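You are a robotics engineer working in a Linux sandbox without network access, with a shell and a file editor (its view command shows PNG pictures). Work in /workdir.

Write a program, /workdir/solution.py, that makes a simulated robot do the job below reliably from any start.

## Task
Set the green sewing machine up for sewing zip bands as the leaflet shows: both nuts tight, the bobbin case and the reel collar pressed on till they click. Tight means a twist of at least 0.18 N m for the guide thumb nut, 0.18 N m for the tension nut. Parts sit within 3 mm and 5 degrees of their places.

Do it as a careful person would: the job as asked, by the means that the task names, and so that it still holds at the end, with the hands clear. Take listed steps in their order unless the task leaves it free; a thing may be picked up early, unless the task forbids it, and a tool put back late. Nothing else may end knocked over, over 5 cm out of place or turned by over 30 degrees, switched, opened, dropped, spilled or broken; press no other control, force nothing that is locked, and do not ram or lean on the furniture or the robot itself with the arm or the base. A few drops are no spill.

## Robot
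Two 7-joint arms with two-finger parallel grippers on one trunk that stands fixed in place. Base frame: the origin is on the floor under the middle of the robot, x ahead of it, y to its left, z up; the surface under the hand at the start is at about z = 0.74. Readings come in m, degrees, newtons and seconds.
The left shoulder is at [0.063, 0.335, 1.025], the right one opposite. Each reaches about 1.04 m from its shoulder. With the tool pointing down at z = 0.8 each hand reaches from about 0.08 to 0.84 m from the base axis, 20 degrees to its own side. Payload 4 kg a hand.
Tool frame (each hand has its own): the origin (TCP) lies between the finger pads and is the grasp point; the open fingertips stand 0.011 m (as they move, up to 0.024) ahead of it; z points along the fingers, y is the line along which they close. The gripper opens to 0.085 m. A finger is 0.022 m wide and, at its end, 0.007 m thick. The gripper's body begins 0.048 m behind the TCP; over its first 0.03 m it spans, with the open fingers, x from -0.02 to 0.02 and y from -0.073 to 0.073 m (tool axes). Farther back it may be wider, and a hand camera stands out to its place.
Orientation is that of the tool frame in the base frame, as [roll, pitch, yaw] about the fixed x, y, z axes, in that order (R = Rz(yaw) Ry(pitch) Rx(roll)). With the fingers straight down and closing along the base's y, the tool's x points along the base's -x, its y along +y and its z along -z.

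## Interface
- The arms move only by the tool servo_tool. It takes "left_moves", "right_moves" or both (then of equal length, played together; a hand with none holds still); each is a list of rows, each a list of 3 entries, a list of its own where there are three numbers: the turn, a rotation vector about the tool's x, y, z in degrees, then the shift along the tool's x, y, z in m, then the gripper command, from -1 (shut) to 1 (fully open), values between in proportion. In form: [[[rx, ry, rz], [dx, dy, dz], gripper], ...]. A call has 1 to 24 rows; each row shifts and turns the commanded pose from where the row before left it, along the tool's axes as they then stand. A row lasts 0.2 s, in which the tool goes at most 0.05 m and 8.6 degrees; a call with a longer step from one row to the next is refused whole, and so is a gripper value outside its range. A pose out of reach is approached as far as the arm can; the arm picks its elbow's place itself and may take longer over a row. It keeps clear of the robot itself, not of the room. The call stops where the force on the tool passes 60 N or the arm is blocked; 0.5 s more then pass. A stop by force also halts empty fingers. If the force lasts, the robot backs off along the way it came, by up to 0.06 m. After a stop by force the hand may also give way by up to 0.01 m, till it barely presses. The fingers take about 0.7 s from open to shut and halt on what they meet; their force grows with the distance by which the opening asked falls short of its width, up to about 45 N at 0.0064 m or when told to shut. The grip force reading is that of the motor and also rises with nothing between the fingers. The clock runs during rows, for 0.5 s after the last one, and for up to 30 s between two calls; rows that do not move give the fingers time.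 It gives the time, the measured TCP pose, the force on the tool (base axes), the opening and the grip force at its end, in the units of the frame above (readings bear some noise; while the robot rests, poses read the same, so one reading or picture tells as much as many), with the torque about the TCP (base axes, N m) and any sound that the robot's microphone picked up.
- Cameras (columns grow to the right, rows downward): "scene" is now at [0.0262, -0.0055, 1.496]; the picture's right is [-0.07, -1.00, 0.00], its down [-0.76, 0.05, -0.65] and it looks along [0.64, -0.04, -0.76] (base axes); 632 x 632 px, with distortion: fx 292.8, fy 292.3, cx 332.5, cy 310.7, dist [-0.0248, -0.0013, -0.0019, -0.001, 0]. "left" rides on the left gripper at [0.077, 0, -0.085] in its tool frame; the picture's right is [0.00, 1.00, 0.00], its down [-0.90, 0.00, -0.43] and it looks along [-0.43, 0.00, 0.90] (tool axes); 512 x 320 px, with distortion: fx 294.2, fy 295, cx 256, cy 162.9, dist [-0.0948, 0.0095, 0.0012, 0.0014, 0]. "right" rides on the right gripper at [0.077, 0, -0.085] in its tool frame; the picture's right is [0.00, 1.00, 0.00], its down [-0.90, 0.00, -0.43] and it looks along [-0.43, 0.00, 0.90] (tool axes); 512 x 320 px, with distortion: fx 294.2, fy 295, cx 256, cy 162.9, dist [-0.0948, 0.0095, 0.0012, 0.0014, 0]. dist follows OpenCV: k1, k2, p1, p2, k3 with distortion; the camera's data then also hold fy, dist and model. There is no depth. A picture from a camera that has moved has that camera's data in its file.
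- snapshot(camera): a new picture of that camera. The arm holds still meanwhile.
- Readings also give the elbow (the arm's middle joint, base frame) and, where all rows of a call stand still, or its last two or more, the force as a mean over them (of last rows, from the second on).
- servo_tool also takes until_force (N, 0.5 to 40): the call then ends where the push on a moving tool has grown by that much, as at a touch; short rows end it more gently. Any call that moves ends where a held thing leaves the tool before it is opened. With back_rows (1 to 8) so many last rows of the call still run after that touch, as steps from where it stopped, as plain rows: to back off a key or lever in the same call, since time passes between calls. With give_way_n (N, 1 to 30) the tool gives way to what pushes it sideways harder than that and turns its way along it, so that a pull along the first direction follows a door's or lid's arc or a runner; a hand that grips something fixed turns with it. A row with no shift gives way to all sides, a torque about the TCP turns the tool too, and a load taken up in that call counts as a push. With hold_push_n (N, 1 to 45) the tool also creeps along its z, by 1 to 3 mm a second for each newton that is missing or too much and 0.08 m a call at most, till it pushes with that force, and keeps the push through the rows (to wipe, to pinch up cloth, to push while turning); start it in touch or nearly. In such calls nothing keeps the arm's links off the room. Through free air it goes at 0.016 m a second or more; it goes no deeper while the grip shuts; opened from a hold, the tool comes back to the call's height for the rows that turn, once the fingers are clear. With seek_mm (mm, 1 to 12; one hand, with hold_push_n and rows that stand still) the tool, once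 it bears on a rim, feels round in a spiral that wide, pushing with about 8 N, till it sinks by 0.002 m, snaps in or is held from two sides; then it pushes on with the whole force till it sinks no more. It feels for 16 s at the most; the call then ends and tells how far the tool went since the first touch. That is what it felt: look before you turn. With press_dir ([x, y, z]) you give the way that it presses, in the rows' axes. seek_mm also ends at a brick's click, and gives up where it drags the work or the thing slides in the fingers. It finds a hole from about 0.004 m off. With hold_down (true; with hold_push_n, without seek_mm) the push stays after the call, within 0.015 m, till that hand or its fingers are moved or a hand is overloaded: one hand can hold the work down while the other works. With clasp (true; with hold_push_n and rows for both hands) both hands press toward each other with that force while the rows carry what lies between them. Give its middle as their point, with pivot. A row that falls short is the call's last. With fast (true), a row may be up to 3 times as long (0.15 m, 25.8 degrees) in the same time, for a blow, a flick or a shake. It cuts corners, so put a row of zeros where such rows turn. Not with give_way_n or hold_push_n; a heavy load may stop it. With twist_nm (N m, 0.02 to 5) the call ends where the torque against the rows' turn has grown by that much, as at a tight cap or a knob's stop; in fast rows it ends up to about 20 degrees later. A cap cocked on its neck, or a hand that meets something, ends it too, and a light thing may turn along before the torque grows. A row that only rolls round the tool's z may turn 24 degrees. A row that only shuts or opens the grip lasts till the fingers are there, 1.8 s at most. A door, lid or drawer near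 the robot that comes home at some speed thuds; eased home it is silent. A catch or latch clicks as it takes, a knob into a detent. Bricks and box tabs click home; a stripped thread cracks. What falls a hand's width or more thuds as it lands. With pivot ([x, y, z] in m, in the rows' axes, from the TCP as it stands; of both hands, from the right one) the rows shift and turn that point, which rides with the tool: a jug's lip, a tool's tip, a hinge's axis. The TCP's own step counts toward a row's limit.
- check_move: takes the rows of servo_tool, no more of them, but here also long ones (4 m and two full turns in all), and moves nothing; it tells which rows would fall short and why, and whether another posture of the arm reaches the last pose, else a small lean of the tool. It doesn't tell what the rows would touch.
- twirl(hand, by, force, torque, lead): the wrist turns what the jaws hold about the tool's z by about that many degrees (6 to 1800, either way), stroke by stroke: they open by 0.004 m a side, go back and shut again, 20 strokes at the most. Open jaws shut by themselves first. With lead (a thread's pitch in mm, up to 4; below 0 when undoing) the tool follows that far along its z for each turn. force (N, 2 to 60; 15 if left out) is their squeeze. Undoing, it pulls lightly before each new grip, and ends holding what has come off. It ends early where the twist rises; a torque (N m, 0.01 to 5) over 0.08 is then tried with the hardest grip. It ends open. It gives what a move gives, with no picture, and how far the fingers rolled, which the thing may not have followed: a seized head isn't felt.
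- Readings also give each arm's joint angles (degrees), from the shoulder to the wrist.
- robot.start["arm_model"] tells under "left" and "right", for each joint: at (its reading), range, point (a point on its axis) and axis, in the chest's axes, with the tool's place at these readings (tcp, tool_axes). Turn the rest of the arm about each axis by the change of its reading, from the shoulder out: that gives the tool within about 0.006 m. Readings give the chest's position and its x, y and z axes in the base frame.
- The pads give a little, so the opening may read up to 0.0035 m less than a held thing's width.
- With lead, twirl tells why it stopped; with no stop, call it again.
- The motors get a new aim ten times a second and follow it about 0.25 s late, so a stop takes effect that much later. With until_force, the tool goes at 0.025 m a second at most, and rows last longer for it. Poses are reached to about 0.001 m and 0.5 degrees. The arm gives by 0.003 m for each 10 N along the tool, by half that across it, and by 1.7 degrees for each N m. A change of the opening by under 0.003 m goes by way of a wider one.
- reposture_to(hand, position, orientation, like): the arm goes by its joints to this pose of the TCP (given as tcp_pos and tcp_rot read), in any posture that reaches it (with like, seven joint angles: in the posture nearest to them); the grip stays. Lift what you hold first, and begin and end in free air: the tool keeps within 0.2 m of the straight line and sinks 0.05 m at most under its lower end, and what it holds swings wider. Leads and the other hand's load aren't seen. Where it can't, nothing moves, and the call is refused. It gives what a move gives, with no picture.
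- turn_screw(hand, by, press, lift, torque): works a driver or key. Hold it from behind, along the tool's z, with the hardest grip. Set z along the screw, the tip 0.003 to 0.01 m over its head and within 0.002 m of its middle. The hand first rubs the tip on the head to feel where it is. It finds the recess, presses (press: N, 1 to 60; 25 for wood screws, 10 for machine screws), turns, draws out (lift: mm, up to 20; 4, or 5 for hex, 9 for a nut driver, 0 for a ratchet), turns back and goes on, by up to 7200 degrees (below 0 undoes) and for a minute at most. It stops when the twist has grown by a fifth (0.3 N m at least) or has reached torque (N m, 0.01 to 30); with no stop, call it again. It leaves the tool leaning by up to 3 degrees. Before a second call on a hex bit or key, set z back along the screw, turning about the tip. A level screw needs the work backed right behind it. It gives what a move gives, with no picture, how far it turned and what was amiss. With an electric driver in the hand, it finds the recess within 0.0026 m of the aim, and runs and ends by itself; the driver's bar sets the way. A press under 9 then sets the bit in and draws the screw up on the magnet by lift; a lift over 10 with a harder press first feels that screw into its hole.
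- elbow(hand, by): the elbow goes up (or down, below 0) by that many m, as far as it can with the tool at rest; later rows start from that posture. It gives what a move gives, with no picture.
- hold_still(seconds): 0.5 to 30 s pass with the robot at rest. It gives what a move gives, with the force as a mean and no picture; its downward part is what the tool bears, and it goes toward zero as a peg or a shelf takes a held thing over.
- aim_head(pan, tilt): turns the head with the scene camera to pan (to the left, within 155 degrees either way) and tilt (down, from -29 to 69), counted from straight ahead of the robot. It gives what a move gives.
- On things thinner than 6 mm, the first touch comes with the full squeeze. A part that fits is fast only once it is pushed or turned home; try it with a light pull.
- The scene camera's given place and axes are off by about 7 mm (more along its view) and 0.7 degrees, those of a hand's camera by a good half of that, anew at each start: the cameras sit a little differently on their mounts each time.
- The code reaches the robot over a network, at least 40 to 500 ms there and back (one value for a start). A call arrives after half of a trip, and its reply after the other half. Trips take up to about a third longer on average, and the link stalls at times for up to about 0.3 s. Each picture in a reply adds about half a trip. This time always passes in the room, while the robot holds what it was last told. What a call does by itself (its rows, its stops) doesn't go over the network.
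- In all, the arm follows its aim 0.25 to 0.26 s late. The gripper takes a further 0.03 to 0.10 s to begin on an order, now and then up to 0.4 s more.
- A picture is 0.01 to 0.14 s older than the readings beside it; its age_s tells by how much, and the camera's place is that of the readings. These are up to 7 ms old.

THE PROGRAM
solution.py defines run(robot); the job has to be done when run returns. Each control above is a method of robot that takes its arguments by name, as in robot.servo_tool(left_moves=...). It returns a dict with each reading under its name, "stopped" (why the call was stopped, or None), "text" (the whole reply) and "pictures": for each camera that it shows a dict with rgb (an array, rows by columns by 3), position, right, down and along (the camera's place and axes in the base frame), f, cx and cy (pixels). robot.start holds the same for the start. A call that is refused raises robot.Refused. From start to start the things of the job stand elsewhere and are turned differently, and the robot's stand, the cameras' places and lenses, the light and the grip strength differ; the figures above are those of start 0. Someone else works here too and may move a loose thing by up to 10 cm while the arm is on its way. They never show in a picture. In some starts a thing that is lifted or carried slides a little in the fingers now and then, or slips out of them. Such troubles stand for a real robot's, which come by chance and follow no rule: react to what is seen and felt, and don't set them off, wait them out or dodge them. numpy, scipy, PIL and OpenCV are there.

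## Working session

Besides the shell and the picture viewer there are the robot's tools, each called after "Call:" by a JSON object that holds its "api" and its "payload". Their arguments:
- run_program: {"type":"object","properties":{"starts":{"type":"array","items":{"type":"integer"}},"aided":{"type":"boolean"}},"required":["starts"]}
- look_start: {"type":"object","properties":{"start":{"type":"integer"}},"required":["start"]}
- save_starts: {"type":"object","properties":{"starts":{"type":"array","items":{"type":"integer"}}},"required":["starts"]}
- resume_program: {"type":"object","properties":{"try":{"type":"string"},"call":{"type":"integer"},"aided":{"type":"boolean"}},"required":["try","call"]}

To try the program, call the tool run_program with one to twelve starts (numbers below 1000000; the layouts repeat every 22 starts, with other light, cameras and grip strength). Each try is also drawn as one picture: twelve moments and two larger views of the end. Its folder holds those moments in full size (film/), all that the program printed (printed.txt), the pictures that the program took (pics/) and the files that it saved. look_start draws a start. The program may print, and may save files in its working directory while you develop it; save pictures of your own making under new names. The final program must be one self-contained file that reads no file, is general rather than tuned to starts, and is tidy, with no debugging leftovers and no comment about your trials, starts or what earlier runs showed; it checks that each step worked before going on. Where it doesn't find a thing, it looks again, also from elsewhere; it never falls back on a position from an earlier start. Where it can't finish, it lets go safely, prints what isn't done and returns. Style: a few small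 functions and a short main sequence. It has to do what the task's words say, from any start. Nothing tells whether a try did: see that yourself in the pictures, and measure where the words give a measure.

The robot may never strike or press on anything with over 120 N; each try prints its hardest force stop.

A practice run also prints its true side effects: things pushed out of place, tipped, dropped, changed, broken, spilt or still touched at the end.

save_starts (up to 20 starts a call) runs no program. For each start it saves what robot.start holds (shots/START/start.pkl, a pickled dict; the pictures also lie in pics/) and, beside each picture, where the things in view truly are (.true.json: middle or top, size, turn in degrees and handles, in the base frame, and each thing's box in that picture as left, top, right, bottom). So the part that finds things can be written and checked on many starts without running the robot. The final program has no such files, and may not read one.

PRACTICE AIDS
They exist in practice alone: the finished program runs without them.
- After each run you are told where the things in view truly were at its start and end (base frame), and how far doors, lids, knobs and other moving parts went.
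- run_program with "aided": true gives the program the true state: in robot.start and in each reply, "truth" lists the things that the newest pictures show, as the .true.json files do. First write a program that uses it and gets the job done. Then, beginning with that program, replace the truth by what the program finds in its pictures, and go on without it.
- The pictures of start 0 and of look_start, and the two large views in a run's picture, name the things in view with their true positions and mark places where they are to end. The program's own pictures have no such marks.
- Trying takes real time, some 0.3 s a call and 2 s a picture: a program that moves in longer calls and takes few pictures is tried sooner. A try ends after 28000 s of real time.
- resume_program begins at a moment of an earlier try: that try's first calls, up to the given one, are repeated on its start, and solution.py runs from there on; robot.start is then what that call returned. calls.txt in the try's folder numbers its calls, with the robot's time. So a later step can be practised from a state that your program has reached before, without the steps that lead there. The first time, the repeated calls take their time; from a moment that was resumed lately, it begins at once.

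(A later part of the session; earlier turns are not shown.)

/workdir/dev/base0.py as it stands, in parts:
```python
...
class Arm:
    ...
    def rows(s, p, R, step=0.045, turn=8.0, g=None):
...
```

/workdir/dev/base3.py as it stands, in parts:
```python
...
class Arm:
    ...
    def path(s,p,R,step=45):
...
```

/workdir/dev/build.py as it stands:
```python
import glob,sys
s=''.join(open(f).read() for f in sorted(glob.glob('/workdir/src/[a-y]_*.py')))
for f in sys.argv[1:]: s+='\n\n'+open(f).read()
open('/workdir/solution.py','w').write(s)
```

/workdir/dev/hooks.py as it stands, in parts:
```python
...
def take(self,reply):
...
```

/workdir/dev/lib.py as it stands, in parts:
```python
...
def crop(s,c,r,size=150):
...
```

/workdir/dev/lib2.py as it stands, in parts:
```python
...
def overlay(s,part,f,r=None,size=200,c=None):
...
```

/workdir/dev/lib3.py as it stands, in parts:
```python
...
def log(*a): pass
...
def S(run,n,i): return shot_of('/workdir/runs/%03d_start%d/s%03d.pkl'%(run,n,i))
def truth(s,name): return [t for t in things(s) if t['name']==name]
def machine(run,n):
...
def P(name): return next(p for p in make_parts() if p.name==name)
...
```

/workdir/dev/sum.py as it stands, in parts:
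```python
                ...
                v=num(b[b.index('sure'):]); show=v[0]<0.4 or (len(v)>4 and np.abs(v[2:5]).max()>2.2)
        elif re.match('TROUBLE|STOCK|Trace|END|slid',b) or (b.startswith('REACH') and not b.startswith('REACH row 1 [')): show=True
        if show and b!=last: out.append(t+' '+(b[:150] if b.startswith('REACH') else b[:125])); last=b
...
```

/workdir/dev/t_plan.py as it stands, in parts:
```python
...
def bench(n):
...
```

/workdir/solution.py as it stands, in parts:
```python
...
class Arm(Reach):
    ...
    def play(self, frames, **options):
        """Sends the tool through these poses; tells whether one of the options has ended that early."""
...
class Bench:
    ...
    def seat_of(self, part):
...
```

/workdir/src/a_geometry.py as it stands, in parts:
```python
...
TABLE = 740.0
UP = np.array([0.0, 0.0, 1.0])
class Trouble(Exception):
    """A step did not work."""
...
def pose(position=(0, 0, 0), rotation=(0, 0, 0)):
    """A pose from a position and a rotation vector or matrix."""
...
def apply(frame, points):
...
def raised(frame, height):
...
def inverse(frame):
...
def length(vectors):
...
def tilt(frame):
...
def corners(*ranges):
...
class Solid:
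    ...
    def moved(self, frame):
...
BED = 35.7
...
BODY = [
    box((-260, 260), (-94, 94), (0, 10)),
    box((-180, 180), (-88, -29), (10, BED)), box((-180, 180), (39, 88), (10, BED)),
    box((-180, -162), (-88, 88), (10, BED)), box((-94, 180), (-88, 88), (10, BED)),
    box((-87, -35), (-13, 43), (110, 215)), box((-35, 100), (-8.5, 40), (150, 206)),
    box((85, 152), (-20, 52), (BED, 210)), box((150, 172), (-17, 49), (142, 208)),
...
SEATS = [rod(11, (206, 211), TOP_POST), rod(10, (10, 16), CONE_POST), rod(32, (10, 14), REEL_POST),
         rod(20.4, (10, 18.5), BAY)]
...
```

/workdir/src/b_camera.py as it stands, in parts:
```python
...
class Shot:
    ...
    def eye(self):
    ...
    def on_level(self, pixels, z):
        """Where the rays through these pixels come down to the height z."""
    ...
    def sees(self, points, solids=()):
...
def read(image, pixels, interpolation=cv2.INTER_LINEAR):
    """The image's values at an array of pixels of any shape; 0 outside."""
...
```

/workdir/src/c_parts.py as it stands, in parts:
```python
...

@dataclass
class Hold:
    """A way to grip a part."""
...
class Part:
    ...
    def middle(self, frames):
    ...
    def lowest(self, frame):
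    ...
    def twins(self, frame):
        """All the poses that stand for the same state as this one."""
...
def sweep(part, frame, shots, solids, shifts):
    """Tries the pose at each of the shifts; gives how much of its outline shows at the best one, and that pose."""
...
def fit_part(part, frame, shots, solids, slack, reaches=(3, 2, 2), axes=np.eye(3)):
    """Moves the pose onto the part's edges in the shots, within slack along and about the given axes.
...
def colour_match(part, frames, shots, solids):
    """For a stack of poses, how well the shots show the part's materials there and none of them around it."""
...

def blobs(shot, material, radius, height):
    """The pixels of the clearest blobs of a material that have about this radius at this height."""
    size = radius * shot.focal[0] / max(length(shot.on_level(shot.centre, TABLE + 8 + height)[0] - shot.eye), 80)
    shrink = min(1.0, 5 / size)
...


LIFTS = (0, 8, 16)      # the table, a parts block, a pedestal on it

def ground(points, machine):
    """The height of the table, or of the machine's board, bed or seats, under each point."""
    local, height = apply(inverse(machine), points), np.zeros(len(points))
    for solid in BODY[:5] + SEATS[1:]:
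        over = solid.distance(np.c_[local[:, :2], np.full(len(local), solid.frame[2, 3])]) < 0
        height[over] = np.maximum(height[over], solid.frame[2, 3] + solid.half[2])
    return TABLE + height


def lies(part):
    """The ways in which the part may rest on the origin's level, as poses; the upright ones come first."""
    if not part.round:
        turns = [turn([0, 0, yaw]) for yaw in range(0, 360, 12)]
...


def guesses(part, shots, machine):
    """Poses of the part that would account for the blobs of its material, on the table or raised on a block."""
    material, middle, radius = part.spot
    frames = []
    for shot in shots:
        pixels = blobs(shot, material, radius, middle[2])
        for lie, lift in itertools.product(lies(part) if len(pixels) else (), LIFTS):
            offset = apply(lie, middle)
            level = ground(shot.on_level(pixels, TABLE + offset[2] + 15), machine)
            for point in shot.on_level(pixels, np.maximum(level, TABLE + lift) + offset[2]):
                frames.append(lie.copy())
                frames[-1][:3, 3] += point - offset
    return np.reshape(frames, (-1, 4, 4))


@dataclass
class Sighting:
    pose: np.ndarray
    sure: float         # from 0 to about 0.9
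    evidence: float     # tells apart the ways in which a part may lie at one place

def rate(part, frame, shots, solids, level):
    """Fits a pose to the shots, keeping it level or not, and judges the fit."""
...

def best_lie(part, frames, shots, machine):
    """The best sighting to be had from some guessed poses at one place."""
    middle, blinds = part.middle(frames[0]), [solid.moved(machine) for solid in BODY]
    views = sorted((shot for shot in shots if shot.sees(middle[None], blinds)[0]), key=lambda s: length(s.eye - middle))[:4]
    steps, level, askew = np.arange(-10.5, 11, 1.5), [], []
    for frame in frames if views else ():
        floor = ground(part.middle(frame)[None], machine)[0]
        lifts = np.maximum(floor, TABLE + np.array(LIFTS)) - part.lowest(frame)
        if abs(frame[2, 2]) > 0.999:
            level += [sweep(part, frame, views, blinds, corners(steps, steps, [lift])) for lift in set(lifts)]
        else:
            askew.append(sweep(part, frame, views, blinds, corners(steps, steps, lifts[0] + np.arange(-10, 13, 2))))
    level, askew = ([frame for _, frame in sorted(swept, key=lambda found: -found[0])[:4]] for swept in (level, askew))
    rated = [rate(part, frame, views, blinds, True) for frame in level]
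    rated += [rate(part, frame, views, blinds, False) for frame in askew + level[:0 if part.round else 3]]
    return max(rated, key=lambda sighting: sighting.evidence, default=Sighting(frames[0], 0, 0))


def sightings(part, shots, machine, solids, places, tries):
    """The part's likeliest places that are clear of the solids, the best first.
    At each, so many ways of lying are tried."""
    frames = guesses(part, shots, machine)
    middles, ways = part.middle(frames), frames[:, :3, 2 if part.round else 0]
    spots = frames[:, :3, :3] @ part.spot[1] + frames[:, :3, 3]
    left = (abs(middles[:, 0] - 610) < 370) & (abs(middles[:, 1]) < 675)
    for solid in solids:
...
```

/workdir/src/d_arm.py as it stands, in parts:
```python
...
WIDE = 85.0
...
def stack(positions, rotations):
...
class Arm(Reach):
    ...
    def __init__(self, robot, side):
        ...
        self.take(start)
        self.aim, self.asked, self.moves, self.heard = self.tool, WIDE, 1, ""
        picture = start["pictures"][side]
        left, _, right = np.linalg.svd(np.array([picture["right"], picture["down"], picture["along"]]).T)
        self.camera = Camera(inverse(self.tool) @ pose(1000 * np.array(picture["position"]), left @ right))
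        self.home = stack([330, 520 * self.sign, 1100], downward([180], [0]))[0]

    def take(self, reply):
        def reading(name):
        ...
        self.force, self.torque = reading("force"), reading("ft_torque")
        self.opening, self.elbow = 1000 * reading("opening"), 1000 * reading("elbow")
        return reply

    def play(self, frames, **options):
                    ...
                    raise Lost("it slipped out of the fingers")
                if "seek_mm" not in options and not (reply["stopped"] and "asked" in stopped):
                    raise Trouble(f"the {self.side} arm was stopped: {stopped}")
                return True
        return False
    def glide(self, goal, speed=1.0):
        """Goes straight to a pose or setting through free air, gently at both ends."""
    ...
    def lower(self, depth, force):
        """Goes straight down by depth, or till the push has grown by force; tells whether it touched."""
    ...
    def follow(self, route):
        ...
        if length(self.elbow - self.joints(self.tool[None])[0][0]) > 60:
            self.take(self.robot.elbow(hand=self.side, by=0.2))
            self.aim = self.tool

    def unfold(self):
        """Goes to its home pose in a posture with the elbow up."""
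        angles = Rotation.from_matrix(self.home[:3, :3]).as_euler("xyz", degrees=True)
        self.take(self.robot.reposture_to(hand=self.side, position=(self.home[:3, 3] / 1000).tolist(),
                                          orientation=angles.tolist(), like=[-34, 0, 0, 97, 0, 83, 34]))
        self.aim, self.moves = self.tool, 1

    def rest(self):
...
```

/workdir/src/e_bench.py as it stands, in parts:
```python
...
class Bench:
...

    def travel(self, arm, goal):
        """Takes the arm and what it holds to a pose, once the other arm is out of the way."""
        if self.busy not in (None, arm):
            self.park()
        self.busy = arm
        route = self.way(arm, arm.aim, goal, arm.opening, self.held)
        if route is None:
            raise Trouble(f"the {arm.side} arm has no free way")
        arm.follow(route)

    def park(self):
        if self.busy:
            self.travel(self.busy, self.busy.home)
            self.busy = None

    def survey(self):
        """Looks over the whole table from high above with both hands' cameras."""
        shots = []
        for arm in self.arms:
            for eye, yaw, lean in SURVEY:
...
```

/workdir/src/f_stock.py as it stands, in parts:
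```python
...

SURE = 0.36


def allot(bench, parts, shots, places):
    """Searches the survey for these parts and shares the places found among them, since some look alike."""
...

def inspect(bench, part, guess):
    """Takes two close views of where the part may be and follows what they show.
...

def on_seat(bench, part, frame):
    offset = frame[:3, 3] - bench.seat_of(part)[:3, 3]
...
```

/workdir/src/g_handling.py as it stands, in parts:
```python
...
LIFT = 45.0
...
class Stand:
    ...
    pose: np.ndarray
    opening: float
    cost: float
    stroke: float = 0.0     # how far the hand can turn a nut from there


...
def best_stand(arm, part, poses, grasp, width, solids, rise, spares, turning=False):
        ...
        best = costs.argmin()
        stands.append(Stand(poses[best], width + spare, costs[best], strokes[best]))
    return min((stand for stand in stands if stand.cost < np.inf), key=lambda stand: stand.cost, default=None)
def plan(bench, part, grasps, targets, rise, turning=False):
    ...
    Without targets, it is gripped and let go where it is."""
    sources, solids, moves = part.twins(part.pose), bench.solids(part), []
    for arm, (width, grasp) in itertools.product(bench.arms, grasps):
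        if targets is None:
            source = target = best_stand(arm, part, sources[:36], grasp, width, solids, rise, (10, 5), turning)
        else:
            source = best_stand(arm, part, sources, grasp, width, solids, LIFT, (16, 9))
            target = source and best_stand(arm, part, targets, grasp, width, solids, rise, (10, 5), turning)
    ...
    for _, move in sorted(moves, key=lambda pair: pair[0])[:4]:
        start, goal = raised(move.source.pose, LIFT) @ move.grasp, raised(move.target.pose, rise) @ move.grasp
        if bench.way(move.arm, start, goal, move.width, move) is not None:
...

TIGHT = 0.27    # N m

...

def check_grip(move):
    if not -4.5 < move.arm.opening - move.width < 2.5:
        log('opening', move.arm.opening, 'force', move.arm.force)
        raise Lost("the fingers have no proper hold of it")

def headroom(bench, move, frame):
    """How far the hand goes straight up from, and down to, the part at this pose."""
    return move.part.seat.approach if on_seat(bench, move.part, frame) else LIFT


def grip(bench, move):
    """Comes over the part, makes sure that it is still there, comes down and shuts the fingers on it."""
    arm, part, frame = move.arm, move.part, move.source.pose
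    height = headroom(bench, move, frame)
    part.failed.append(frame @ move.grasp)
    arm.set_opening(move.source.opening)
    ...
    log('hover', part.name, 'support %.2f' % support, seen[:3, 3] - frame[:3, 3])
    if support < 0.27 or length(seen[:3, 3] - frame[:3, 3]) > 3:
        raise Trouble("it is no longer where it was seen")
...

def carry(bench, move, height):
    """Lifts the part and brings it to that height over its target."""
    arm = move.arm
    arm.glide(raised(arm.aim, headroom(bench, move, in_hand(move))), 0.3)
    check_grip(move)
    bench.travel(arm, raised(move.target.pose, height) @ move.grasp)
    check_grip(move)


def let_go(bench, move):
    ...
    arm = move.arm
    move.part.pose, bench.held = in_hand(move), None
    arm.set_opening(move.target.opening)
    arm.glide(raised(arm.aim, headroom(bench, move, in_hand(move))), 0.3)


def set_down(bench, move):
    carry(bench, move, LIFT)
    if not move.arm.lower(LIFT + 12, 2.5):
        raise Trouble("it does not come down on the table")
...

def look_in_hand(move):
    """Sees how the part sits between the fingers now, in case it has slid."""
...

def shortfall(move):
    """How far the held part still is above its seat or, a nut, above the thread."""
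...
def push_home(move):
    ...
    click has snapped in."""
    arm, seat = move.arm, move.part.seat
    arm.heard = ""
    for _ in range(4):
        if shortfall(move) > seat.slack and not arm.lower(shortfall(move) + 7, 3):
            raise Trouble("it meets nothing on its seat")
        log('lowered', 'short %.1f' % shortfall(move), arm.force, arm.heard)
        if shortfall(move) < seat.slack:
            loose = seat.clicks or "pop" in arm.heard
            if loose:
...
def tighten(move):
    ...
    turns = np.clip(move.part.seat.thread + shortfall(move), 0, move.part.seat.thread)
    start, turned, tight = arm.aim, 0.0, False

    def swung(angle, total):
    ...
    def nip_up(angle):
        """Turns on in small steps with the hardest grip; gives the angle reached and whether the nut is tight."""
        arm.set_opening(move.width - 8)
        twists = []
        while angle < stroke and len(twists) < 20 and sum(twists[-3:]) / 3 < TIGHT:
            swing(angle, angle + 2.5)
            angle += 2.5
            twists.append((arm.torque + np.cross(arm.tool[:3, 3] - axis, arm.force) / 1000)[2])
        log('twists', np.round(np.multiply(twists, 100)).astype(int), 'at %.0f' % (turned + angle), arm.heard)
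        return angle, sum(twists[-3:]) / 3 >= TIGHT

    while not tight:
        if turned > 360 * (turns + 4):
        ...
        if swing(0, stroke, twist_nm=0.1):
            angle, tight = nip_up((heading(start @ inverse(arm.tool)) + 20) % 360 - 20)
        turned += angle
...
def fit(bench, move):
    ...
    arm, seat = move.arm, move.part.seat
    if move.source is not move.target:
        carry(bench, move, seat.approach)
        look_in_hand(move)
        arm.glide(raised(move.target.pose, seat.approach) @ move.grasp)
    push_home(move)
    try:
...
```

```bash
cd /workdir && for n in 18 19 20 6 12; do echo "== $n"; grep -A1 twists runs/034_start$n/log.txt | grep -v '^--' | grep -E 'twists|^ ' | tr -s ' ' | cut -c1-170; done; grep -o "right_mean[a-z_ ]*\|left_mean[a-z_ ]*" -r runs/034_start6/calls.txt | sort | uniq -c; head -c 600 runs/034_start6/calls.txt
```

```text
== 18
[ 986] twists [ 8 12 7 19 3] at 2240 
[1028] twists [ 7 11 1 -2 4 -2 21 22 21 27 25 26 14 18 18 21] at 2361 
[1060] twists [13 9 16 7 11 23 23 35] at 2471 
[1634] twists [14 24 29 23 26 23 22 19 15 24 13 10 5 20 27 36] at 2223 
== 19
[ 854] twists [11 7 15 15 17 19 21 22 31] at 2202 
[ 878] twists [14 19 10 10 9 1 15 18 23 23 24 21 24 19 14 16 13 7 6 20] at 2253 
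[ 904] twists [16 19 17 13 11 6 5 5 26 24 26 21 23 24 26 17 11 10 -2 1] at 2304 
[ 929] twists [20 27 17 19 15 12 13 0 12 20 22 25 24 14 19 17 10 14 12 6] at 2355 
[ 949] twists [23 30 27 18 8 14 13 4 5 14 24 31 28] at 2388 
[1420] twists [11 12 6 8 11 16 14 21 19 12 30 39 32] at 2189 
== 20
[ 676] twists [13 16 23 19 19 22 22 30 38] at 2205 
[1032] twists [ 6 8 7 12 8 14 18 13 22 17 22 31 27 35] at 2193 
== 6
[ 945] twists [24] at 2201 
[ 965] twists [24 36 22] at 2285 
[1421] twists [ 9 7 10 10 11 14 7 15 22 14 18 22 32 29] at 2195 
== 12
[ 827] twists [ 5 20 19 21 23 32 18 27 40] at 2189 
[1306] twists [11 10 14 8 12 12 19 16 17 29 21 19 30 37] at 2199 
1 6.7 s reposture_to
2 13.1 s reposture_to
3 15.7 s servo_tool
4 17.1 s hold_still
5 17.5 s snapshot
6 20.2 s servo_tool
7 21.7 s hold_still
8 22.1 s snapshot
9 24.8 s servo_tool
10 26.2 s hold_still
11 26.7 s snapshot
12 29.5 s servo_tool
13 30.9 s hold_still
14 31.4 s snapshot
15 34.1 s servo_tool
16 35.6 s hold_still
17 36.0 s snapshot
18 39.6 s servo_tool
19 41.0 s hold_still
20 41.4 s snapshot
21 44.4 s servo_tool
22 45.8 s hold_still
23 46.2 s snapshot
24 51.4 s servo_tool
25 52.8 s hold_still
26 53.3 s snapshot
27 58.2 s servo_tool
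28 59.7 s hold_still
29 60.1 s snapshot
30 65.0 s servo
```

```bash
cd /workdir && cp -r src /tmp/src_ctx6 && python - <<'EOF'
import re
def sub(f,a,b,n=1):
    s=open('src/'+f).read(); assert s.count(a)>=1,(f,a); assert n!=1 or s.count(a)==1,(f,a,s.count(a)); open('src/'+f,'w').write(s.replace(a,b))
# ---- arm posture
sub('d_arm.py','''        self.aim, self.asked, self.moves, self.heard = self.tool, WIDE, 1, ""
''','''        self.aim, self.asked, self.moves, self.heard = self.tool, WIDE, 1, ""
        self.cramped = False        # whether its posture has kept it from getting somewhere
''')
sub('d_arm.py','stack([330, 520 * self.sign, 1100]','stack([400, 560 * self.sign, 1060]')
sub('d_arm.py','''        self.opening, self.elbow = 1000 * reading("opening"), 1000 * reading("elbow")
''','''        self.opening, self.elbow = 1000 * reading("opening"), 1000 * reading("elbow")
        self.swivel = abs(reading("joint angles")[2])
''')
sub('d_arm.py','''                if "seek_mm" not in options and not (reply["stopped"] and "asked" in stopped):
                    raise Trouble(f"the {self.side} arm was stopped: {stopped}")
''','''                if not reply["stopped"]:
                    self.cramped = True
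                    self.lift_elbow()
                if not reply["stopped"] or ("seek_mm" not in options and "asked" not in stopped):
                    raise Trouble(f"the {self.side} arm was stopped: {stopped}")
''')
sub('d_arm.py','''            self.take(self.robot.elbow(hand=self.side, by=0.2))
            self.aim = self.tool

    def unfold(self):
        """Goes to its home pose in a posture with the elbow up."""
        angles = Rotation.from_matrix(self.home[:3, :3]).as_euler("xyz", degrees=True)
        self.take(self.robot.reposture_to(hand=self.side, position=(self.home[:3, 3] / 1000).tolist(),
                                          orientation=angles.tolist(), like=[-34, 0, 0, 97, 0, 83, 34]))
        self.aim, self.moves = self.tool, 1
''','''            self.lift_elbow()

    def lift_elbow(self):
        self.take(self.robot.elbow(hand=self.side, by=0.2))
        self.aim = self.tool

    def unfold(self):
        """Goes from high over the table to its home pose, in a posture with the elbow up."""
        angles = Rotation.from_matrix(self.home[:3, :3]).as_euler("xyz", degrees=True)
        try:
            self.take(self.robot.reposture_to(hand=self.side, position=(self.home[:3, 3] / 1000).tolist(),
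                                              orientation=angles.tolist(), like=[-34, 14, 0, 88, 0, 78, 34]))
        except self.robot.Refused:
            self.glide(self.home)
        self.aim, self.moves, self.cramped = self.tool, 1, False
''')
sub('e_bench.py','''    def travel(self, arm, goal):
        """Takes the arm and what it holds to a pose, once the other arm is out of the way."""
        if self.busy not in (None, arm):
            self.park()
        self.busy = arm
        route = self.way(arm, arm.aim, goal, arm.opening, self.held)
        if route is None:
            raise Trouble(f"the {arm.side} arm has no free way")
        arm.follow(route)

    def park(self):
        if self.busy:
            self.travel(self.busy, self.busy.home)
            self.busy = None

    def survey(self):
        """Looks over the whole table from high above with both hands' cameras."""
        shots = []
''','''    def go(self, arm, goal):
        route = self.way(arm, arm.aim, goal, arm.opening, self.held)
        if route is None:
            raise Trouble(f"the {arm.side} arm has no free way")
        arm.follow(route)

    def travel(self, arm, goal):
        """Takes the arm and what it holds to a pose, once its posture is good and the other arm is out of the way."""
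        if self.busy is not arm or arm.cramped or (arm.swivel > 45 and not self.held):
            self.park()
        self.busy = arm
        self.go(arm, goal)

    def park(self):
        """Takes the busy arm home; there it leaves any awkward posture that it has drifted into."""
        arm = self.busy
        if arm:
            if not (arm.cramped and arm.tool[2, 3] > 1030):
                self.go(arm, arm.home)
            if arm.cramped or arm.swivel > 12:
                arm.unfold()
        self.busy = None

    def survey(self):
        """Looks over the whole table from high above with both hands' cameras."""
        self.park()
        shots = []
''')
# ---- rise
sub('g_handling.py','''    opening: float
    cost: float
''','''    opening: float
    rise: float             # how far the hand goes straight down to it and up from it
    cost: float
''')
sub('g_handling.py','Stand(poses[best], width + spare, costs[best], strokes[best])','Stand(poses[best], width + spare, rise, costs[best], strokes[best])')
sub('g_handling.py','''            source = best_stand(arm, part, sources, grasp, width, solids, LIFT, (16, 9))''','''            source = best_stand(arm, part, sources, grasp, width, solids, lift, (16, 9))''')
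sub('g_handling.py','''    sources, solids, moves = part.twins(part.pose), bench.solids(part), []
''','''    sources, solids, moves = part.twins(part.pose), bench.solids(part), []
    lift = max(LIFT, part.seat.approach * on_seat(bench, part, part.pose))
''')
sub('g_handling.py','raised(move.source.pose, LIFT) @ move.grasp, raised','raised(move.source.pose, move.source.rise) @ move.grasp, raised')
sub('g_handling.py','''def headroom(bench, move, frame):
    """How far the hand goes straight up from, and down to, the part at this pose."""
    return move.part.seat.approach if on_seat(bench, move.part, frame) else LIFT
''','''def rise_clear(move):
    """Goes straight up till the hand is clear of the stand that it is at, if any."""
    for stand in (move.source, move.target):
        offset = in_hand(move)[:3, 3] - stand.pose[:3, 3]
        if length(offset[:2]) < 12 and offset[2] < stand.rise - 4:
            move.arm.glide(raised(move.arm.aim, stand.rise - offset[2]), 0.3)
''')
sub('g_handling.py','''    arm, part, frame = move.arm, move.part, move.source.pose
    height = headroom(bench, move, frame)
''','''    arm, part, frame, height = move.arm, move.part, move.source.pose, move.source.rise
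''')
sub('g_handling.py','support < 0.27 or','support < 0.3 - 0.04 * len(part.failed) or')
sub('g_handling.py','''def carry(bench, move, height):
    """Lifts the part and brings it to that height over its target."""
    arm = move.arm
    arm.glide(raised(arm.aim, headroom(bench, move, in_hand(move))), 0.3)
    check_grip(move)
    bench.travel(arm, raised(move.target.pose, height) @ move.grasp)
    check_grip(move)
''','''def carry(bench, move):
    """Lifts the part and brings it over its target."""
    rise_clear(move)
    check_grip(move)
    over = raised(move.target.pose, move.target.rise) @ move.grasp
    bench.travel(move.arm, over)
    move.arm.glide(over)
    check_grip(move)
''')
sub('g_handling.py','''    arm = move.arm
    move.part.pose, bench.held = in_hand(move), None
    arm.set_opening(move.target.opening)
    arm.glide(raised(arm.aim, headroom(bench, move, in_hand(move))), 0.3)
''','''    move.part.pose, bench.held = in_hand(move), None
    move.arm.set_opening(move.target.opening)
    rise_clear(move)
''')
sub('g_handling.py','''    carry(bench, move, LIFT)
    if not move.arm.lower(LIFT + 12, 2.5):''','''    carry(bench, move)
    if not move.arm.lower(move.target.rise + 12, 2.5):''')
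s=open('src/g_handling.py').read(); a=s.index('def look_in_hand'); b=s.index('def shortfall'); look=s[a:b]; open('src/g_handling.py','w').write(s[:a]+s[b:])
sub('g_handling.py','''    arm, seat = move.arm, move.part.seat
    if move.source is not move.target:
        carry(bench, move, seat.approach)
        look_in_hand(move)
        arm.glide(raised(move.target.pose, seat.approach) @ move.grasp)
    push_home(move)
    try:
        if seat.thread:''','''    if move.source is not move.target:
        carry(bench, move)
    push_home(move)
    try:
        if move.part.seat.thread:''')
open('dev/hooks.py','a').write(look+'''_push_home=push_home
def push_home(move):
    if move.source is not move.target: look_in_hand(move)
    _push_home(move)
''')
sub('h_main.py','''        check_grip(move)
        lie =''','''        check_grip(move)
        rise_clear(move)
        lie =''')
# ---- twist
sub('g_handling.py','TIGHT = 0.27    # N m','TWISTS = (0.26, 0.2)        # N m: what a nut is tightened to, and the least that will do where the fingers slip')
sub('g_handling.py','''    start, turned, tight = arm.aim, 0.0, False
''','''    start, turned, twists = arm.aim, 0.0, []

    def tight():
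        return sum(twists[-4:]) / 4 >= max(TWISTS[0] - 0.001 * len(twists), TWISTS[1])
''')
sub('g_handling.py','''gives the angle reached and whether the nut is tight."""
        arm.set_opening(move.width - 8)
        twists = []
        while angle < stroke and len(twists) < 20 and sum(twists[-3:]) / 3 < TIGHT:
''','''gives the angle reached."""
        arm.set_opening(move.width - 12)
        last = min(stroke, angle + 50)
        while angle < last and not tight():
''')
sub('g_handling.py','''np.round(np.multiply(twists, 100)).astype(int), 'at''','''np.round(np.multiply(twists[-20:], 100)).astype(int), len(twists), 'at''')
sub('g_handling.py','''        return angle, sum(twists[-3:]) / 3 >= TIGHT

    while not tight:''','''        return angle

    while not tight():''')
sub('g_handling.py','angle, tight = nip_up(','angle = nip_up(')
EOF
```

```text
(no output)
```

```bash
cd /workdir && python - <<'EOF'
def sub(f,a,b,n=1):
    s=open('src/'+f).read(); assert s.count(a)>=1,(f,a); assert n!=1 or s.count(a)==1,(f,a,s.count(a)); open('src/'+f,'w').write(s.replace(a,b))
s=open('src/f_stock.py').read(); a=s.index('def inspect'); b=s.index('def on_seat')
s=s[:a]+'''def close_views(bench, part, point, earlier):
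    """Two close pictures of a point, from other sides than the earlier ones; none if no camera gets there."""
    arm, distance = bench.arms[int(point[1] < bench.machine[1, 3])], 240 if part.radius > 20 else 180
    try:
        first = bench.look_at(arm, point, 33 if earlier else 0, distance=distance, avoid=earlier)
        return [first, bench.look_at(bench.busy, point, 33, distance=distance, avoid=earlier + [first])]
    except Trouble as trouble:
        log('NO VIEW', trouble)
        return []


def best_sighting(bench, part, guess, shots):
    """Where close views show the part best, preferably near the guess; and whether that is near and sure enough."""
    if on_seat(bench, part, guess):
        found = [rate(part, guess, shots, bench.body, True)]
    else:
        found = [best_lie(part, [guess], shots, bench.machine)]
    found += sightings(part, shots, bench.machine, bench.solids(part), 3, 20 if part.round else 14)
    enough = 0.36 - 0.06 * (len(shots) > 2) - 0.04 * (part.size < 20)
    sure = [one for one in found if one.sure > enough and length(part.middle(one.pose) - part.middle(guess)) < 25]
    return (max(sure, key=lambda one: one.evidence), True) if sure else (max(found, key=lambda one: one.sure), False)


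def inspect(bench, part, guess):
    """Takes close views of where the part may be, more of them in doubt, and follows what they show.
    Sets its pose and gives the views, if it is there or nearby."""
    part.pose, shots = None, []
    for _ in range(4):
        point = part.middle(guess)
        taken = any(solid.distance(point) < 0 for solid in bench.solids()[len(bench.fixed):])
        views = [] if taken and not on_seat(bench, part, guess) else close_views(bench, part, point, shots)
        if not views:
            break
        shots += views
        best, sure = best_sighting(bench, part, guess, shots)
        if sure:
            part.pose = settled(bench, part, best.pose)
            return shots
        if length(part.middle(best.pose) - point) > 25 and best.sure > 0.2:
            guess, shots = best.pose, []
        elif best.sure < 0.2 or len(shots) > 2:
            break
    return None


'''+s[b:]
s=s.replace('SURE = 0.36\n\n\n','')
open('src/f_stock.py','w').write(s)
EOF
cat > /tmp/t5.py <<'EOF'
import sys; sys.path.insert(0,'/workdir/dev')
from lib3 import *
N=len(glob.glob('/workdir/runs/034_start10/s*.pkl')); m=machine(34,10); p=P('guide thumb nut')
idx=[]
for i in range(50,N):
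    s=S(34,10,i); T=truth(s,p.name)
    if T and length(s.eye-np.multiply(T[0]['centre'],1e3))<260 and s.tool[2,3]<1000: idx.append(i); c=np.multiply(T[0]['centre'],1e3); t=T[0]
print(idx,c,t['tilt'])
for I in [idx[i:i+2] for i in range(0,len(idx)-1,2)]+[idx[i:i+4] for i in range(0,len(idx)-3,2)]:
    V=[S(34,10,i) for i in I]; G=sightings(p,V,m,[],3,20)
    print(I,[(round(g.sure,2),(p.middle(g.pose)-c).round(1).tolist(),round(tilt(g.pose))) for g in G[:2]])
EOF
python /tmp/t5.py
```

```text
[50, 51, 52, 53, 54, 55, 75, 76, 77, 78, 99, 100, 121, 122] [ 384. -114.  753.] 90
[50, 51] [(np.float64(0.52), [217.1, -269.5, -4.7], 180), (np.float64(0.33), [323.3, -349.6, -6.0], 18)]
[52, 53] [(np.float64(0.49), [0.1, 0.2, 0.9], 90), (np.float64(0.11), [204.1, 92.1, 23.9], 20)]
[54, 55] [(np.float64(0.31), [0.4, -1.0, -0.0], 87), (np.float64(0.07), [-6.2, -188.2, 9.5], 24)]
[75, 76] [(np.float64(0.28), [-0.7, -1.8, -3.6], 0), (np.float64(0.08), [209.9, 98.9, 28.2], 25)]
[77, 78] [(np.float64(0.29), [0.3, -1.2, 0.3], 88), (np.float64(0.07), [-0.6, -200.8, 1.8], 24)]
[99, 100] [(np.float64(0.3), [0.3, -1.2, 0.6], 88)]
[121, 122] [(np.float64(0.17), [0.2, -0.4, 3.5], 180), (np.float64(0.06), [-5.9, -193.2, 7.2], 25)]
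[50, 51, 52, 53] [(np.float64(0.52), [217.1, -269.5, -4.7], 180), (np.float64(0.49), [0.1, 0.2, 0.9], 90)]
[52, 53, 54, 55] [(np.float64(0.19), [-0.3, -0.5, 3.7], 180), (np.float64(0.11), [204.1, 92.1, 23.9], 20)]
[54, 55, 75, 76] [(np.float64(0.19), [-0.2, -0.5, 3.5], 180), (np.float64(0.08), [209.9, 98.9, 28.2], 25)]
[75, 76, 77, 78] [(np.float64(0.19), [0.0, -0.8, 3.4], 180), (np.float64(0.07), [-0.6, -200.8, 1.8], 24)]
[77, 78, 99, 100] [(np.float64(0.3), [0.2, -1.2, 0.5], 88), (np.float64(0.15), [-1.0, -201.3, 2.0], 25)]
[99, 100, 121, 122] [(np.float64(0.33), [0.2, -1.1, 0.7], 88), (np.float64(0.15), [0.2, -205.8, -0.5], 25)]
```

```bash
cd /workdir && cat > /tmp/t6.py <<'EOF'
import sys; sys.path.insert(0,'/workdir/dev')
from lib3 import *
m=machine(34,10); p=P('guide thumb nut')
V=[S(34,10,i) for i in (52,53)]; f=sightings(p,V,m,[],3,20)[0].pose
ims=[];raw=[]
for i in (52,53,54,55,75,76,121,122):
    s=S(34,10,i); g,sup,am=fit_part(p,f,[s],[],[1,1,1,2,2,2]); print(i,s.side,round(sup,2),round(am),colour_match(p,f[None],[s],[]).round(2),(p.middle(g)-p.middle(f)).round(1), length(s.eye-p.middle(f)).round())
    ims.append(overlay(s,p,f,size=200)); raw.append((255*(crop(s,p.middle(f),p.size*.55+6,200)[0]/255)**.6).astype('u1'))
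cv2.imwrite('/workdir/v/a.png',np.vstack([np.hstack(ims),np.hstack(raw)])[...,::-1])
EOF
python /tmp/t6.py
```

```text
52 left 0.55 29 [0.6] [-0.2  0.1  0. ] 183.0
53 left 0.59 30 [0.1] [ 0.1 -0.  -0.2] 148.0
54 right 0.38 19 [0.5] [ 0.2 -0.9  0. ] 181.0
55 right 0.4 19 [0.4] [ 0.  -0.2  0.1] 180.0
75 left 0.54 28 [0.6] [-0.   0.1  0. ] 184.0
76 left 0.55 31 [0.1] [ 0.1  0.1 -0.2] 149.0
121 right 0.37 19 [0.6] [ 0.  -0.9  0. ] 178.0
122 right 0.42 19 [0.4] [ 0.1 -0.4  0.1] 178.0
```

View /workdir/v/a.png

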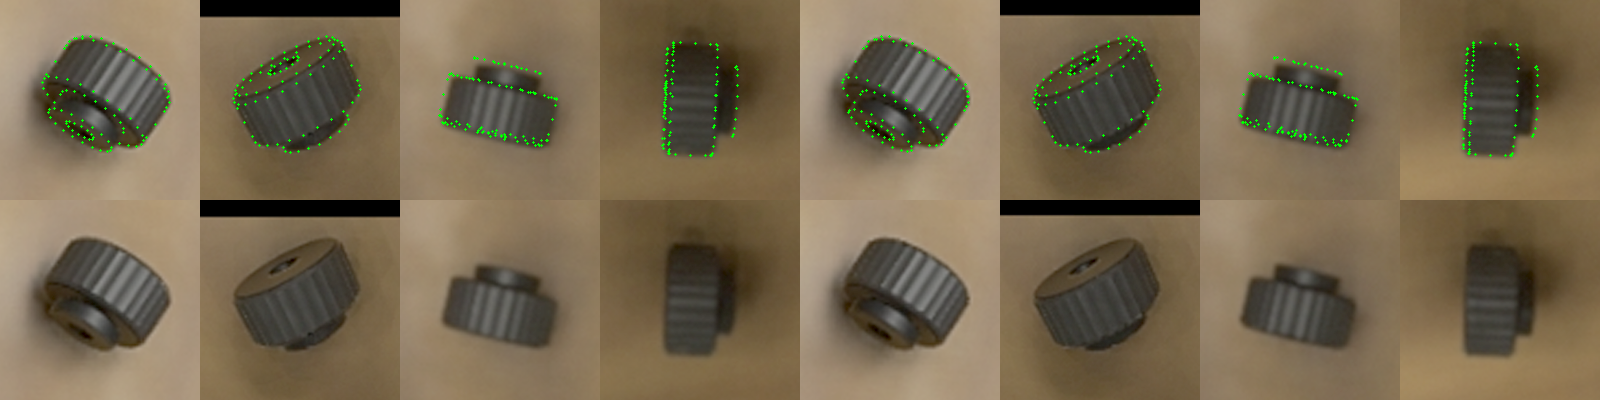

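```bash
cd /workdir && cat > /tmp/t7.py <<'EOF'
import sys; sys.path.insert(0,'/workdir/dev')
from lib3 import *
import lib
m=machine(34,10); p=P('guide thumb nut')
V=[S(34,10,i) for i in (52,53)]; f=sightings(p,V,m,[],3,20)[0].pose
_s,_r=lib.sweep,lib.rate
def d(g): return (p.middle(g)-p.middle(f)).round(1).tolist(),round(np.degrees(np.arccos(np.clip(g[:3,2]@f[:3,2],-1,1))))
def sw(part,frame,*a):
    r=_s(part,frame,*a)
    if length(p.middle(frame)-p.middle(f))<30: print('  sweep',d(frame),'->',round(r[0],2),d(r[1])[0])
    return r
def rt(part,frame,*a):
    r=_r(part,frame,*a)
    if length(p.middle(frame)-p.middle(f))<30: print('  rate',d(frame),'->',round(r.sure,2),round(r.evidence,1),d(r.pose))
    return r
lib.sweep,lib.rate=sw,rt
for I in [(52,53,54,55)]:
    V=[S(34,10,i) for i in I]; print(I,rate(p,f,V,[],False).sure); sightings(p,V,m,[],1,20)
EOF
python /tmp/t7.py
```

```text
(52, 53, 54, 55) 0.3869841245670522
  sweep ([2.6, 3.6, 6.9], 7) -> 2.9 [-0.4, -0.9, -1.1]
  sweep ([-3.5, -6.7, 6.9], 173) -> 2.18 [-2.0, -3.7, 0.9]
  sweep ([-0.5, -7.6, 6.9], 157) -> 1.19 [-0.5, -0.1, 0.9]
  sweep ([-0.4, 4.4, 6.9], 23) -> 1.27 [-1.9, 1.4, -3.1]
  sweep ([-0.3, -2.0, 2.1], 90) -> 2.84 [1.2, -0.5, -5.9]
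  sweep ([-0.3, -2.0, 2.1], 90) -> 3.19 [-0.3, -0.5, 2.1]
  sweep ([-0.3, -2.0, 2.1], 90) -> 1.95 [-0.3, -0.5, 10.1]
  sweep ([4.8, 1.4, 6.9], 37) -> 1.12 [13.8, 7.4, -5.1]
  sweep ([-0.4, -1.4, 2.1], 90) -> 2.6 [1.1, 0.1, -5.9]
  sweep ([-0.4, -1.4, 2.1], 90) -> 2.05 [5.6, 1.6, 2.1]
  sweep ([-0.4, -1.4, 2.1], 90) -> 1.76 [5.6, 1.6, 10.1]
  sweep ([-5.7, -4.5, 6.9], 143) -> 1.02 [3.3, -0.0, -7.1]
  sweep ([-3.4, 3.7, 6.9], 53) -> 1.22 [-0.4, 3.7, -7.1]
  sweep ([-0.4, 1.1, 4.5], 70) -> 3.1 [2.6, 1.1, -13.5]
  sweep ([2.5, -6.8, 6.9], 127) -> 1.41 [-3.5, 2.2, -3.1]
  sweep ([-0.4, -3.4, 4.5], 110) -> 2.85 [1.1, -1.9, -9.5]
  sweep ([-2.3, -2.3, 4.5], 108) -> 2.63 [0.7, -0.8, -9.5]
  sweep ([-6.5, -1.5, 6.9], 113) -> 1.54 [4.0, 1.5, -3.1]
  sweep ([5.5, -1.6, 6.9], 67) -> 1.4 [8.5, 2.9, -7.1]
  sweep ([1.6, -0.0, 4.6], 73) -> 3.17 [4.6, -0.0, -13.4]
  sweep ([-2.3, -0.0, 4.5], 88) -> 3.25 [0.7, -0.0, -7.5]
  sweep ([1.6, -2.3, 4.6], 93) -> 2.97 [4.6, -2.3, -13.4]
  sweep ([4.7, -4.6, 6.9], 97) -> 1.54 [-2.8, 5.9, 0.9]
  sweep ([-5.6, 1.5, 6.9], 83) -> 1.42 [-4.1, 6.0, 4.9]
  rate ([-0.3, -0.5, 2.1], 90) -> 0.19 -13.3 ([-0.4, -0.7, 2.9], 90)
  rate ([1.2, -0.5, -5.9], 90) -> 0.16 -16.0 ([0.9, -1.1, -6.5], 90)
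  rate ([1.1, 0.1, -5.9], 90) -> 0.15 -14.1 ([0.5, 0.0, -4.8], 90)
  rate ([5.6, 1.6, 2.1], 90) -> 0.13 -16.7 ([5.4, 1.4, 1.7], 90)
  rate ([0.7, -0.0, -7.5], 88) -> 0.14 -15.9 ([0.3, -0.5, -7.0], 87)
  rate ([4.6, -0.0, -13.4], 73) -> 0.03 -26.2 ([2.3, 0.7, -10.8], 72)
  rate ([2.6, 1.1, -13.5], 70) -> 0.02 -27.8 ([0.6, 0.6, -11.2], 78)
  rate ([4.6, -2.3, -13.4], 93) -> 0.03 -26.3 ([3.1, -1.8, -11.6], 88)
```

```bash
cd /workdir && python - <<'EOF'
def sub(f,a,b,n=1):
    s=open('src/'+f).read(); assert s.count(a)>=1,(f,a); assert n!=1 or s.count(a)==1,(f,a,s.count(a)); open('src/'+f,'w').write(s.replace(a,b))
s=open('src/c_parts.py').read()
a=s.index('def ground('); b=s.index('def lies(')
s=s[:a]+'''def ground(points, machine):
    """The height of the table, or of the machine's board, bed, seats or top, under each point."""
    local, height = apply(inverse(machine), points), np.zeros(len(points))
    for solid in BODY + SEATS:
        top = solid.frame[2, 3] + solid.half[2]
        over = solid.distance(np.c_[local[:, :2], np.full(len(local), solid.frame[2, 3])]) < 0
        over &= top < np.maximum(local[:, 2] + 20, BED + 1)
        height[over] = np.maximum(height[over], top)
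    return TABLE + height


'''+s[b:]
a=s.index('def guesses('); b=s.index('@dataclass\nclass Sighting')
s=s[:a]+'''def guesses(part, shots, machine):
    """Poses of the part that would account for the blobs of its material: on the table, a block or the machine."""
    material, middle, radius = part.spot
    frames = []
    for shot in shots:
        pixels = blobs(shot, material, radius, middle[2], TABLE)
        aloft = blobs(shot, material, radius, middle[2], TABLE + 200) if shot.eye[2] > TABLE + 280 else pixels[:0]
        for lie in lies(part):
            offset, points = apply(lie, middle), []
            if len(pixels):
                level = ground(shot.on_level(pixels, TABLE + offset[2] + 15), machine)
                points += [shot.on_level(pixels, np.maximum(level, TABLE + lift) + offset[2]) for lift in LIFTS]
            if len(aloft):
                level = ground(shot.on_level(aloft, TABLE + offset[2] + 210), machine)
                points.append(shot.on_level(aloft, level + offset[2])[level > TABLE + 200])
            frames += [pose(point - offset) @ lie for point in itertools.chain(*points)]
    return np.reshape(frames, (-1, 4, 4))


'''+s[b:]
a=s.index('def best_lie('); b=s.index('def sightings(')
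s=s[:a]+'''def best_lie(part, frames, shots, machine):
    """The best sighting to be had from some guessed poses at one place."""
    middle, blinds = part.middle(frames[0]), [solid.moved(machine) for solid in BODY]
    views = sorted((shot for shot in shots if shot.sees(middle[None], blinds)[0]), key=lambda s: length(s.eye - middle))[:4]
    steps, level, askew, lying = np.arange(-10.5, 11, 1.5), [], [], []
    for frame in frames if views else ():
        floor = ground(part.middle(frame)[None], machine)[0]
        lifts = np.maximum(floor, TABLE + np.array(LIFTS)) - part.lowest(frame)
        if abs(frame[2, 2]) > 0.999:
            level += [sweep(part, frame, views, blinds, corners(steps, steps, [lift])) for lift in set(lifts)]
        else:
            shifts = corners(steps, steps, lifts[0] + np.arange(-4, 17, 2))
            (askew if abs(frame[2, 2]) > 0.5 else lying).append(sweep(part, frame, views, blinds, shifts))
    level, askew, lying = ([frame for _, frame in sorted(swept, key=lambda found: -found[0])[:4]]
                           for swept in (level, askew, lying))
    rated = [rate(part, frame, views, blinds, True) for frame in level]
    rated += [rate(part, frame, views, blinds, False) for frame in askew[:3] + lying + level[:0 if part.round else 3]]
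    best = max(rated, key=lambda sighting: sighting.evidence, default=Sighting(frames[0], 0, 0))
    if abs(best.pose[2, 2]) < 0.5 and best.sure > 0.15:
        rated = [rate(part, best.pose @ pose(UP * slide), views, blinds, False) for slide in (-3.8, 0, 3.8)]
        best = max(rated + [best], key=lambda sighting: sighting.evidence)
    return best


'''+s[b:]
open('src/c_parts.py','w').write(s)
sub('c_parts.py','''def blobs(shot, material, radius, height):
    """The pixels of the clearest blobs of a material that have about this radius at this height."""
    size = radius * shot.focal[0] / max(length(shot.on_level(shot.centre, TABLE + 8 + height)[0] - shot.eye), 80)''','''def blobs(shot, material, radius, height):
    """The pixels of the clearest blobs of a material that have about this radius at this height."""
    size = radius * shot.focal[0] / max(length(shot.on_level(shot.centre, height)[0] - shot.eye), 80)''')
sub('c_parts.py','blobs(shot, material, radius, middle[2], TABLE)','blobs(shot, material, radius, TABLE + middle[2] + 8)')
sub('c_parts.py','blobs(shot, material, radius, middle[2], TABLE + 200)','blobs(shot, material, radius, TABLE + middle[2] + 210)')
EOF
python /tmp/t5.py; OMP_NUM_THREADS=1 python /tmp/t3.py
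```

```text
[50, 51, 52, 53, 54, 55, 75, 76, 77, 78, 99, 100, 121, 122] [ 384. -114.  753.] 90
[50, 51] [(np.float64(0.52), [217.1, -269.5, -4.7], 180), (np.float64(0.33), [323.3, -349.6, -6.0], 18)]
[52, 53] [(np.float64(0.49), [0.1, 0.3, 0.9], 90), (np.float64(0.11), [220.3, 105.2, 31.0], 180)]
[54, 55] [(np.float64(0.31), [0.4, -1.0, -0.0], 87), (np.float64(0.07), [-6.2, -188.2, 9.5], 24)]
[75, 76] [(np.float64(0.49), [0.2, 0.3, 0.8], 90), (np.float64(0.0), [212.7, 100.5, 47.5], 90)]
[77, 78] [(np.float64(0.29), [0.2, -1.2, 0.5], 88), (np.float64(0.07), [-0.6, -200.8, 1.8], 24)]
[99, 100] [(np.float64(0.3), [0.3, -1.2, 0.6], 88)]
[121, 122] [(np.float64(0.34), [0.1, -1.0, 0.8], 87), (np.float64(0.06), [-5.9, -193.2, 7.2], 25)]
[50, 51, 52, 53] [(np.float64(0.52), [217.1, -269.5, -4.7], 180), (np.float64(0.49), [0.1, 0.3, 0.9], 90)]
[52, 53, 54, 55] [(np.float64(0.39), [0.1, 0.1, 1.0], 90), (np.float64(0.07), [201.8, 100.6, 37.7], 91)]
[54, 55, 75, 76] [(np.float64(0.38), [0.2, 0.2, 0.9], 90), (np.float64(0.02), [5.5, -228.4, 14.6], 92)]
[75, 76, 77, 78] [(np.float64(0.38), [0.2, 0.2, 0.9], 90), (np.float64(0.07), [-0.6, -200.8, 1.8], 24)]
[77, 78, 99, 100] [(np.float64(0.3), [0.2, -1.2, 0.5], 88), (np.float64(0.15), [-1.0, -201.3, 2.0], 25)]
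[99, 100, 121, 122] [(np.float64(0.33), [0.2, -1.1, 0.8], 88), (np.float64(0.16), [-7.1, -185.2, 10.9], 25)]
d5 0.51 [-0.1  0.5  0.4] 0 0.3
d8 0.47 [-1.6  0.2  0.1] 0 0.17
d15 0.52 [0.1 0.3 1.8] 0 0.12
r31_21 0.48 [ 0.  -0.1  1.5] 0 0.15
r31_21 0.52 [ 0.1 -0.5  1.7] 0 0.1
r34_20 0.48 [-0.3 -0.4  1.7] 0 0.0
lying16 0.46 [ 0.2  0.8 -0.7] 93 0.01
0.4975675675675676
```

```bash
cd /workdir && python - <<'EOF'
s=open('src/f_stock.py').read()
s=s.replace("enough = 0.36 - 0.06 * (len(shots) > 2) - 0.04 * (part.size < 20)","enough = 0.26 if len(shots) > 2 else 0.36")
open('src/f_stock.py','w').write(s)
EOF
cat > dev/drops.py <<'EOF'
# practice only: lets go of each part once at a random moment of its carry
class Drop: left=None; done=set(); bench=None; rng=None
_carry=carry
def carry(bench,move):
    if move.part not in Drop.done: Drop.left=int(Drop.rng.integers(4,48)); Drop.move=move
    try:
        _carry(bench,move)
        if Drop.left is not None: Drop.left=0; move.arm.play([move.arm.aim]*2)
    finally: Drop.left=None
class Wrap:
    def __init__(s,r): s.r=r
    def __getattr__(s,k): return getattr(s.r,k)
    def servo_tool(s,**kw):
        key=next(k for k in kw if k.endswith('_moves')); rows=kw[key]
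        if Drop.left is None or Drop.left>=len(rows):
            if Drop.left is not None: Drop.left-=len(rows)
            return s.r.servo_tool(**kw)
        k,m=Drop.left,Drop.move; Drop.left=None; Drop.done.add(m.part); m.arm.asked=min(m.width+14,85)
        kw[key]=rows[:k]+[[r[0],r[1],m.arm.asked/42.5-1] for r in rows[k:k+3]]
        r=dict(s.r.servo_tool(**kw)); r['stopped']='left the tool'; log('DROP',m.part.name,np.multiply(r[m.arm.side+'_tcp_pos'],1e3).round()); return r
def tighten(move): pass
_check=check_seated
def check_seated(bench,move):
    if move.part.seat.thread: move.part.pose,move.part.done=raised(bench.seat_of(move.part),6),True
    else: _check(bench,move)
_install=install; skip=set()
def install(bench,part):
    if part.seat.centre in skip: part.done=True; return
    try: _install(bench,part)
    except Trouble as e:
        log('FAILED',part.name,e); skip.add(part.seat.centre); part.done=True
_run2=run
def run(robot):
    Drop.rng=np.random.default_rng(int(abs(robot.start['left_tcp_pos'][0]*1e4+robot.start['right_tcp_pos'][1]*1e5)))
    _run2(Wrap(robot))
EOF
sed -i "s/TROUBLE|STOCK|Trace|END|slid/TROUBLE|STOCK|Trace|END|slid|DROP|FAILED|NO VIEW/" dev/sum.py
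OMP_NUM_THREADS=1 timeout 550 python dev/t_plan.py 0 3 10 21 2>&1 | cut -c1-160; python dev/build.py dev/hooks.py && python -m pyflakes solution.py 2>&1 | head
```

```text
multiprocessing.pool.RemoteTraceback: 
"""
Traceback (most recent call last):
  File "/workdir/src/d_arm.py", line 252, in unfold
    self.take(self.robot.reposture_to(hand=self.side, position=(self.home[:3, 3] / 1000).tolist(),
              ^^^^^^^^^^^^^^^^^^^^^^^
AttributeError: 'Fake' object has no attribute 'reposture_to'

During handling of the above exception, another exception occurred:

Traceback (most recent call last):
  File "/workdir/dev/t_plan.py", line 28, in job
    b.travel(a,raised(m.source.pose,LIFT)@m.grasp); b.held=m; a.opening=m.width
    ~~~~~~~~^^^^^^^^^^^^^^^^^^^^^^^^^^^^^^^^^^^^^^
  File "/workdir/src/e_bench.py", line 70, in travel
    self.park()
    ~~~~~~~~~^^
  File "/workdir/src/e_bench.py", line 81, in park
    arm.unfold()
    ~~~~~~~~~~^^
  File "/workdir/src/d_arm.py", line 254, in unfold
    except self.robot.Refused:
           ^^^^^^^^^^^^^^^^^^
AttributeError: 'Fake' object has no attribute 'Refused'
"""

The above exception was the direct cause of the following exception:

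Traceback (most recent call last):
  File "/workdir/dev/t_plan.py", line 36, in <module>
    R=sum(Pool(2).map(job,[int(a) for a in sys.argv[1:]] or range(22)),[])
          ~~~~~~~~~~~^^^^^^^^^^^^^^^^^^^^^^^^^^^^^^^^^^^^^^^^^^^^^^^^^
AttributeError: 'Fake' object has no attribute 'Refused'
python3.13: No module named pyflakes
```

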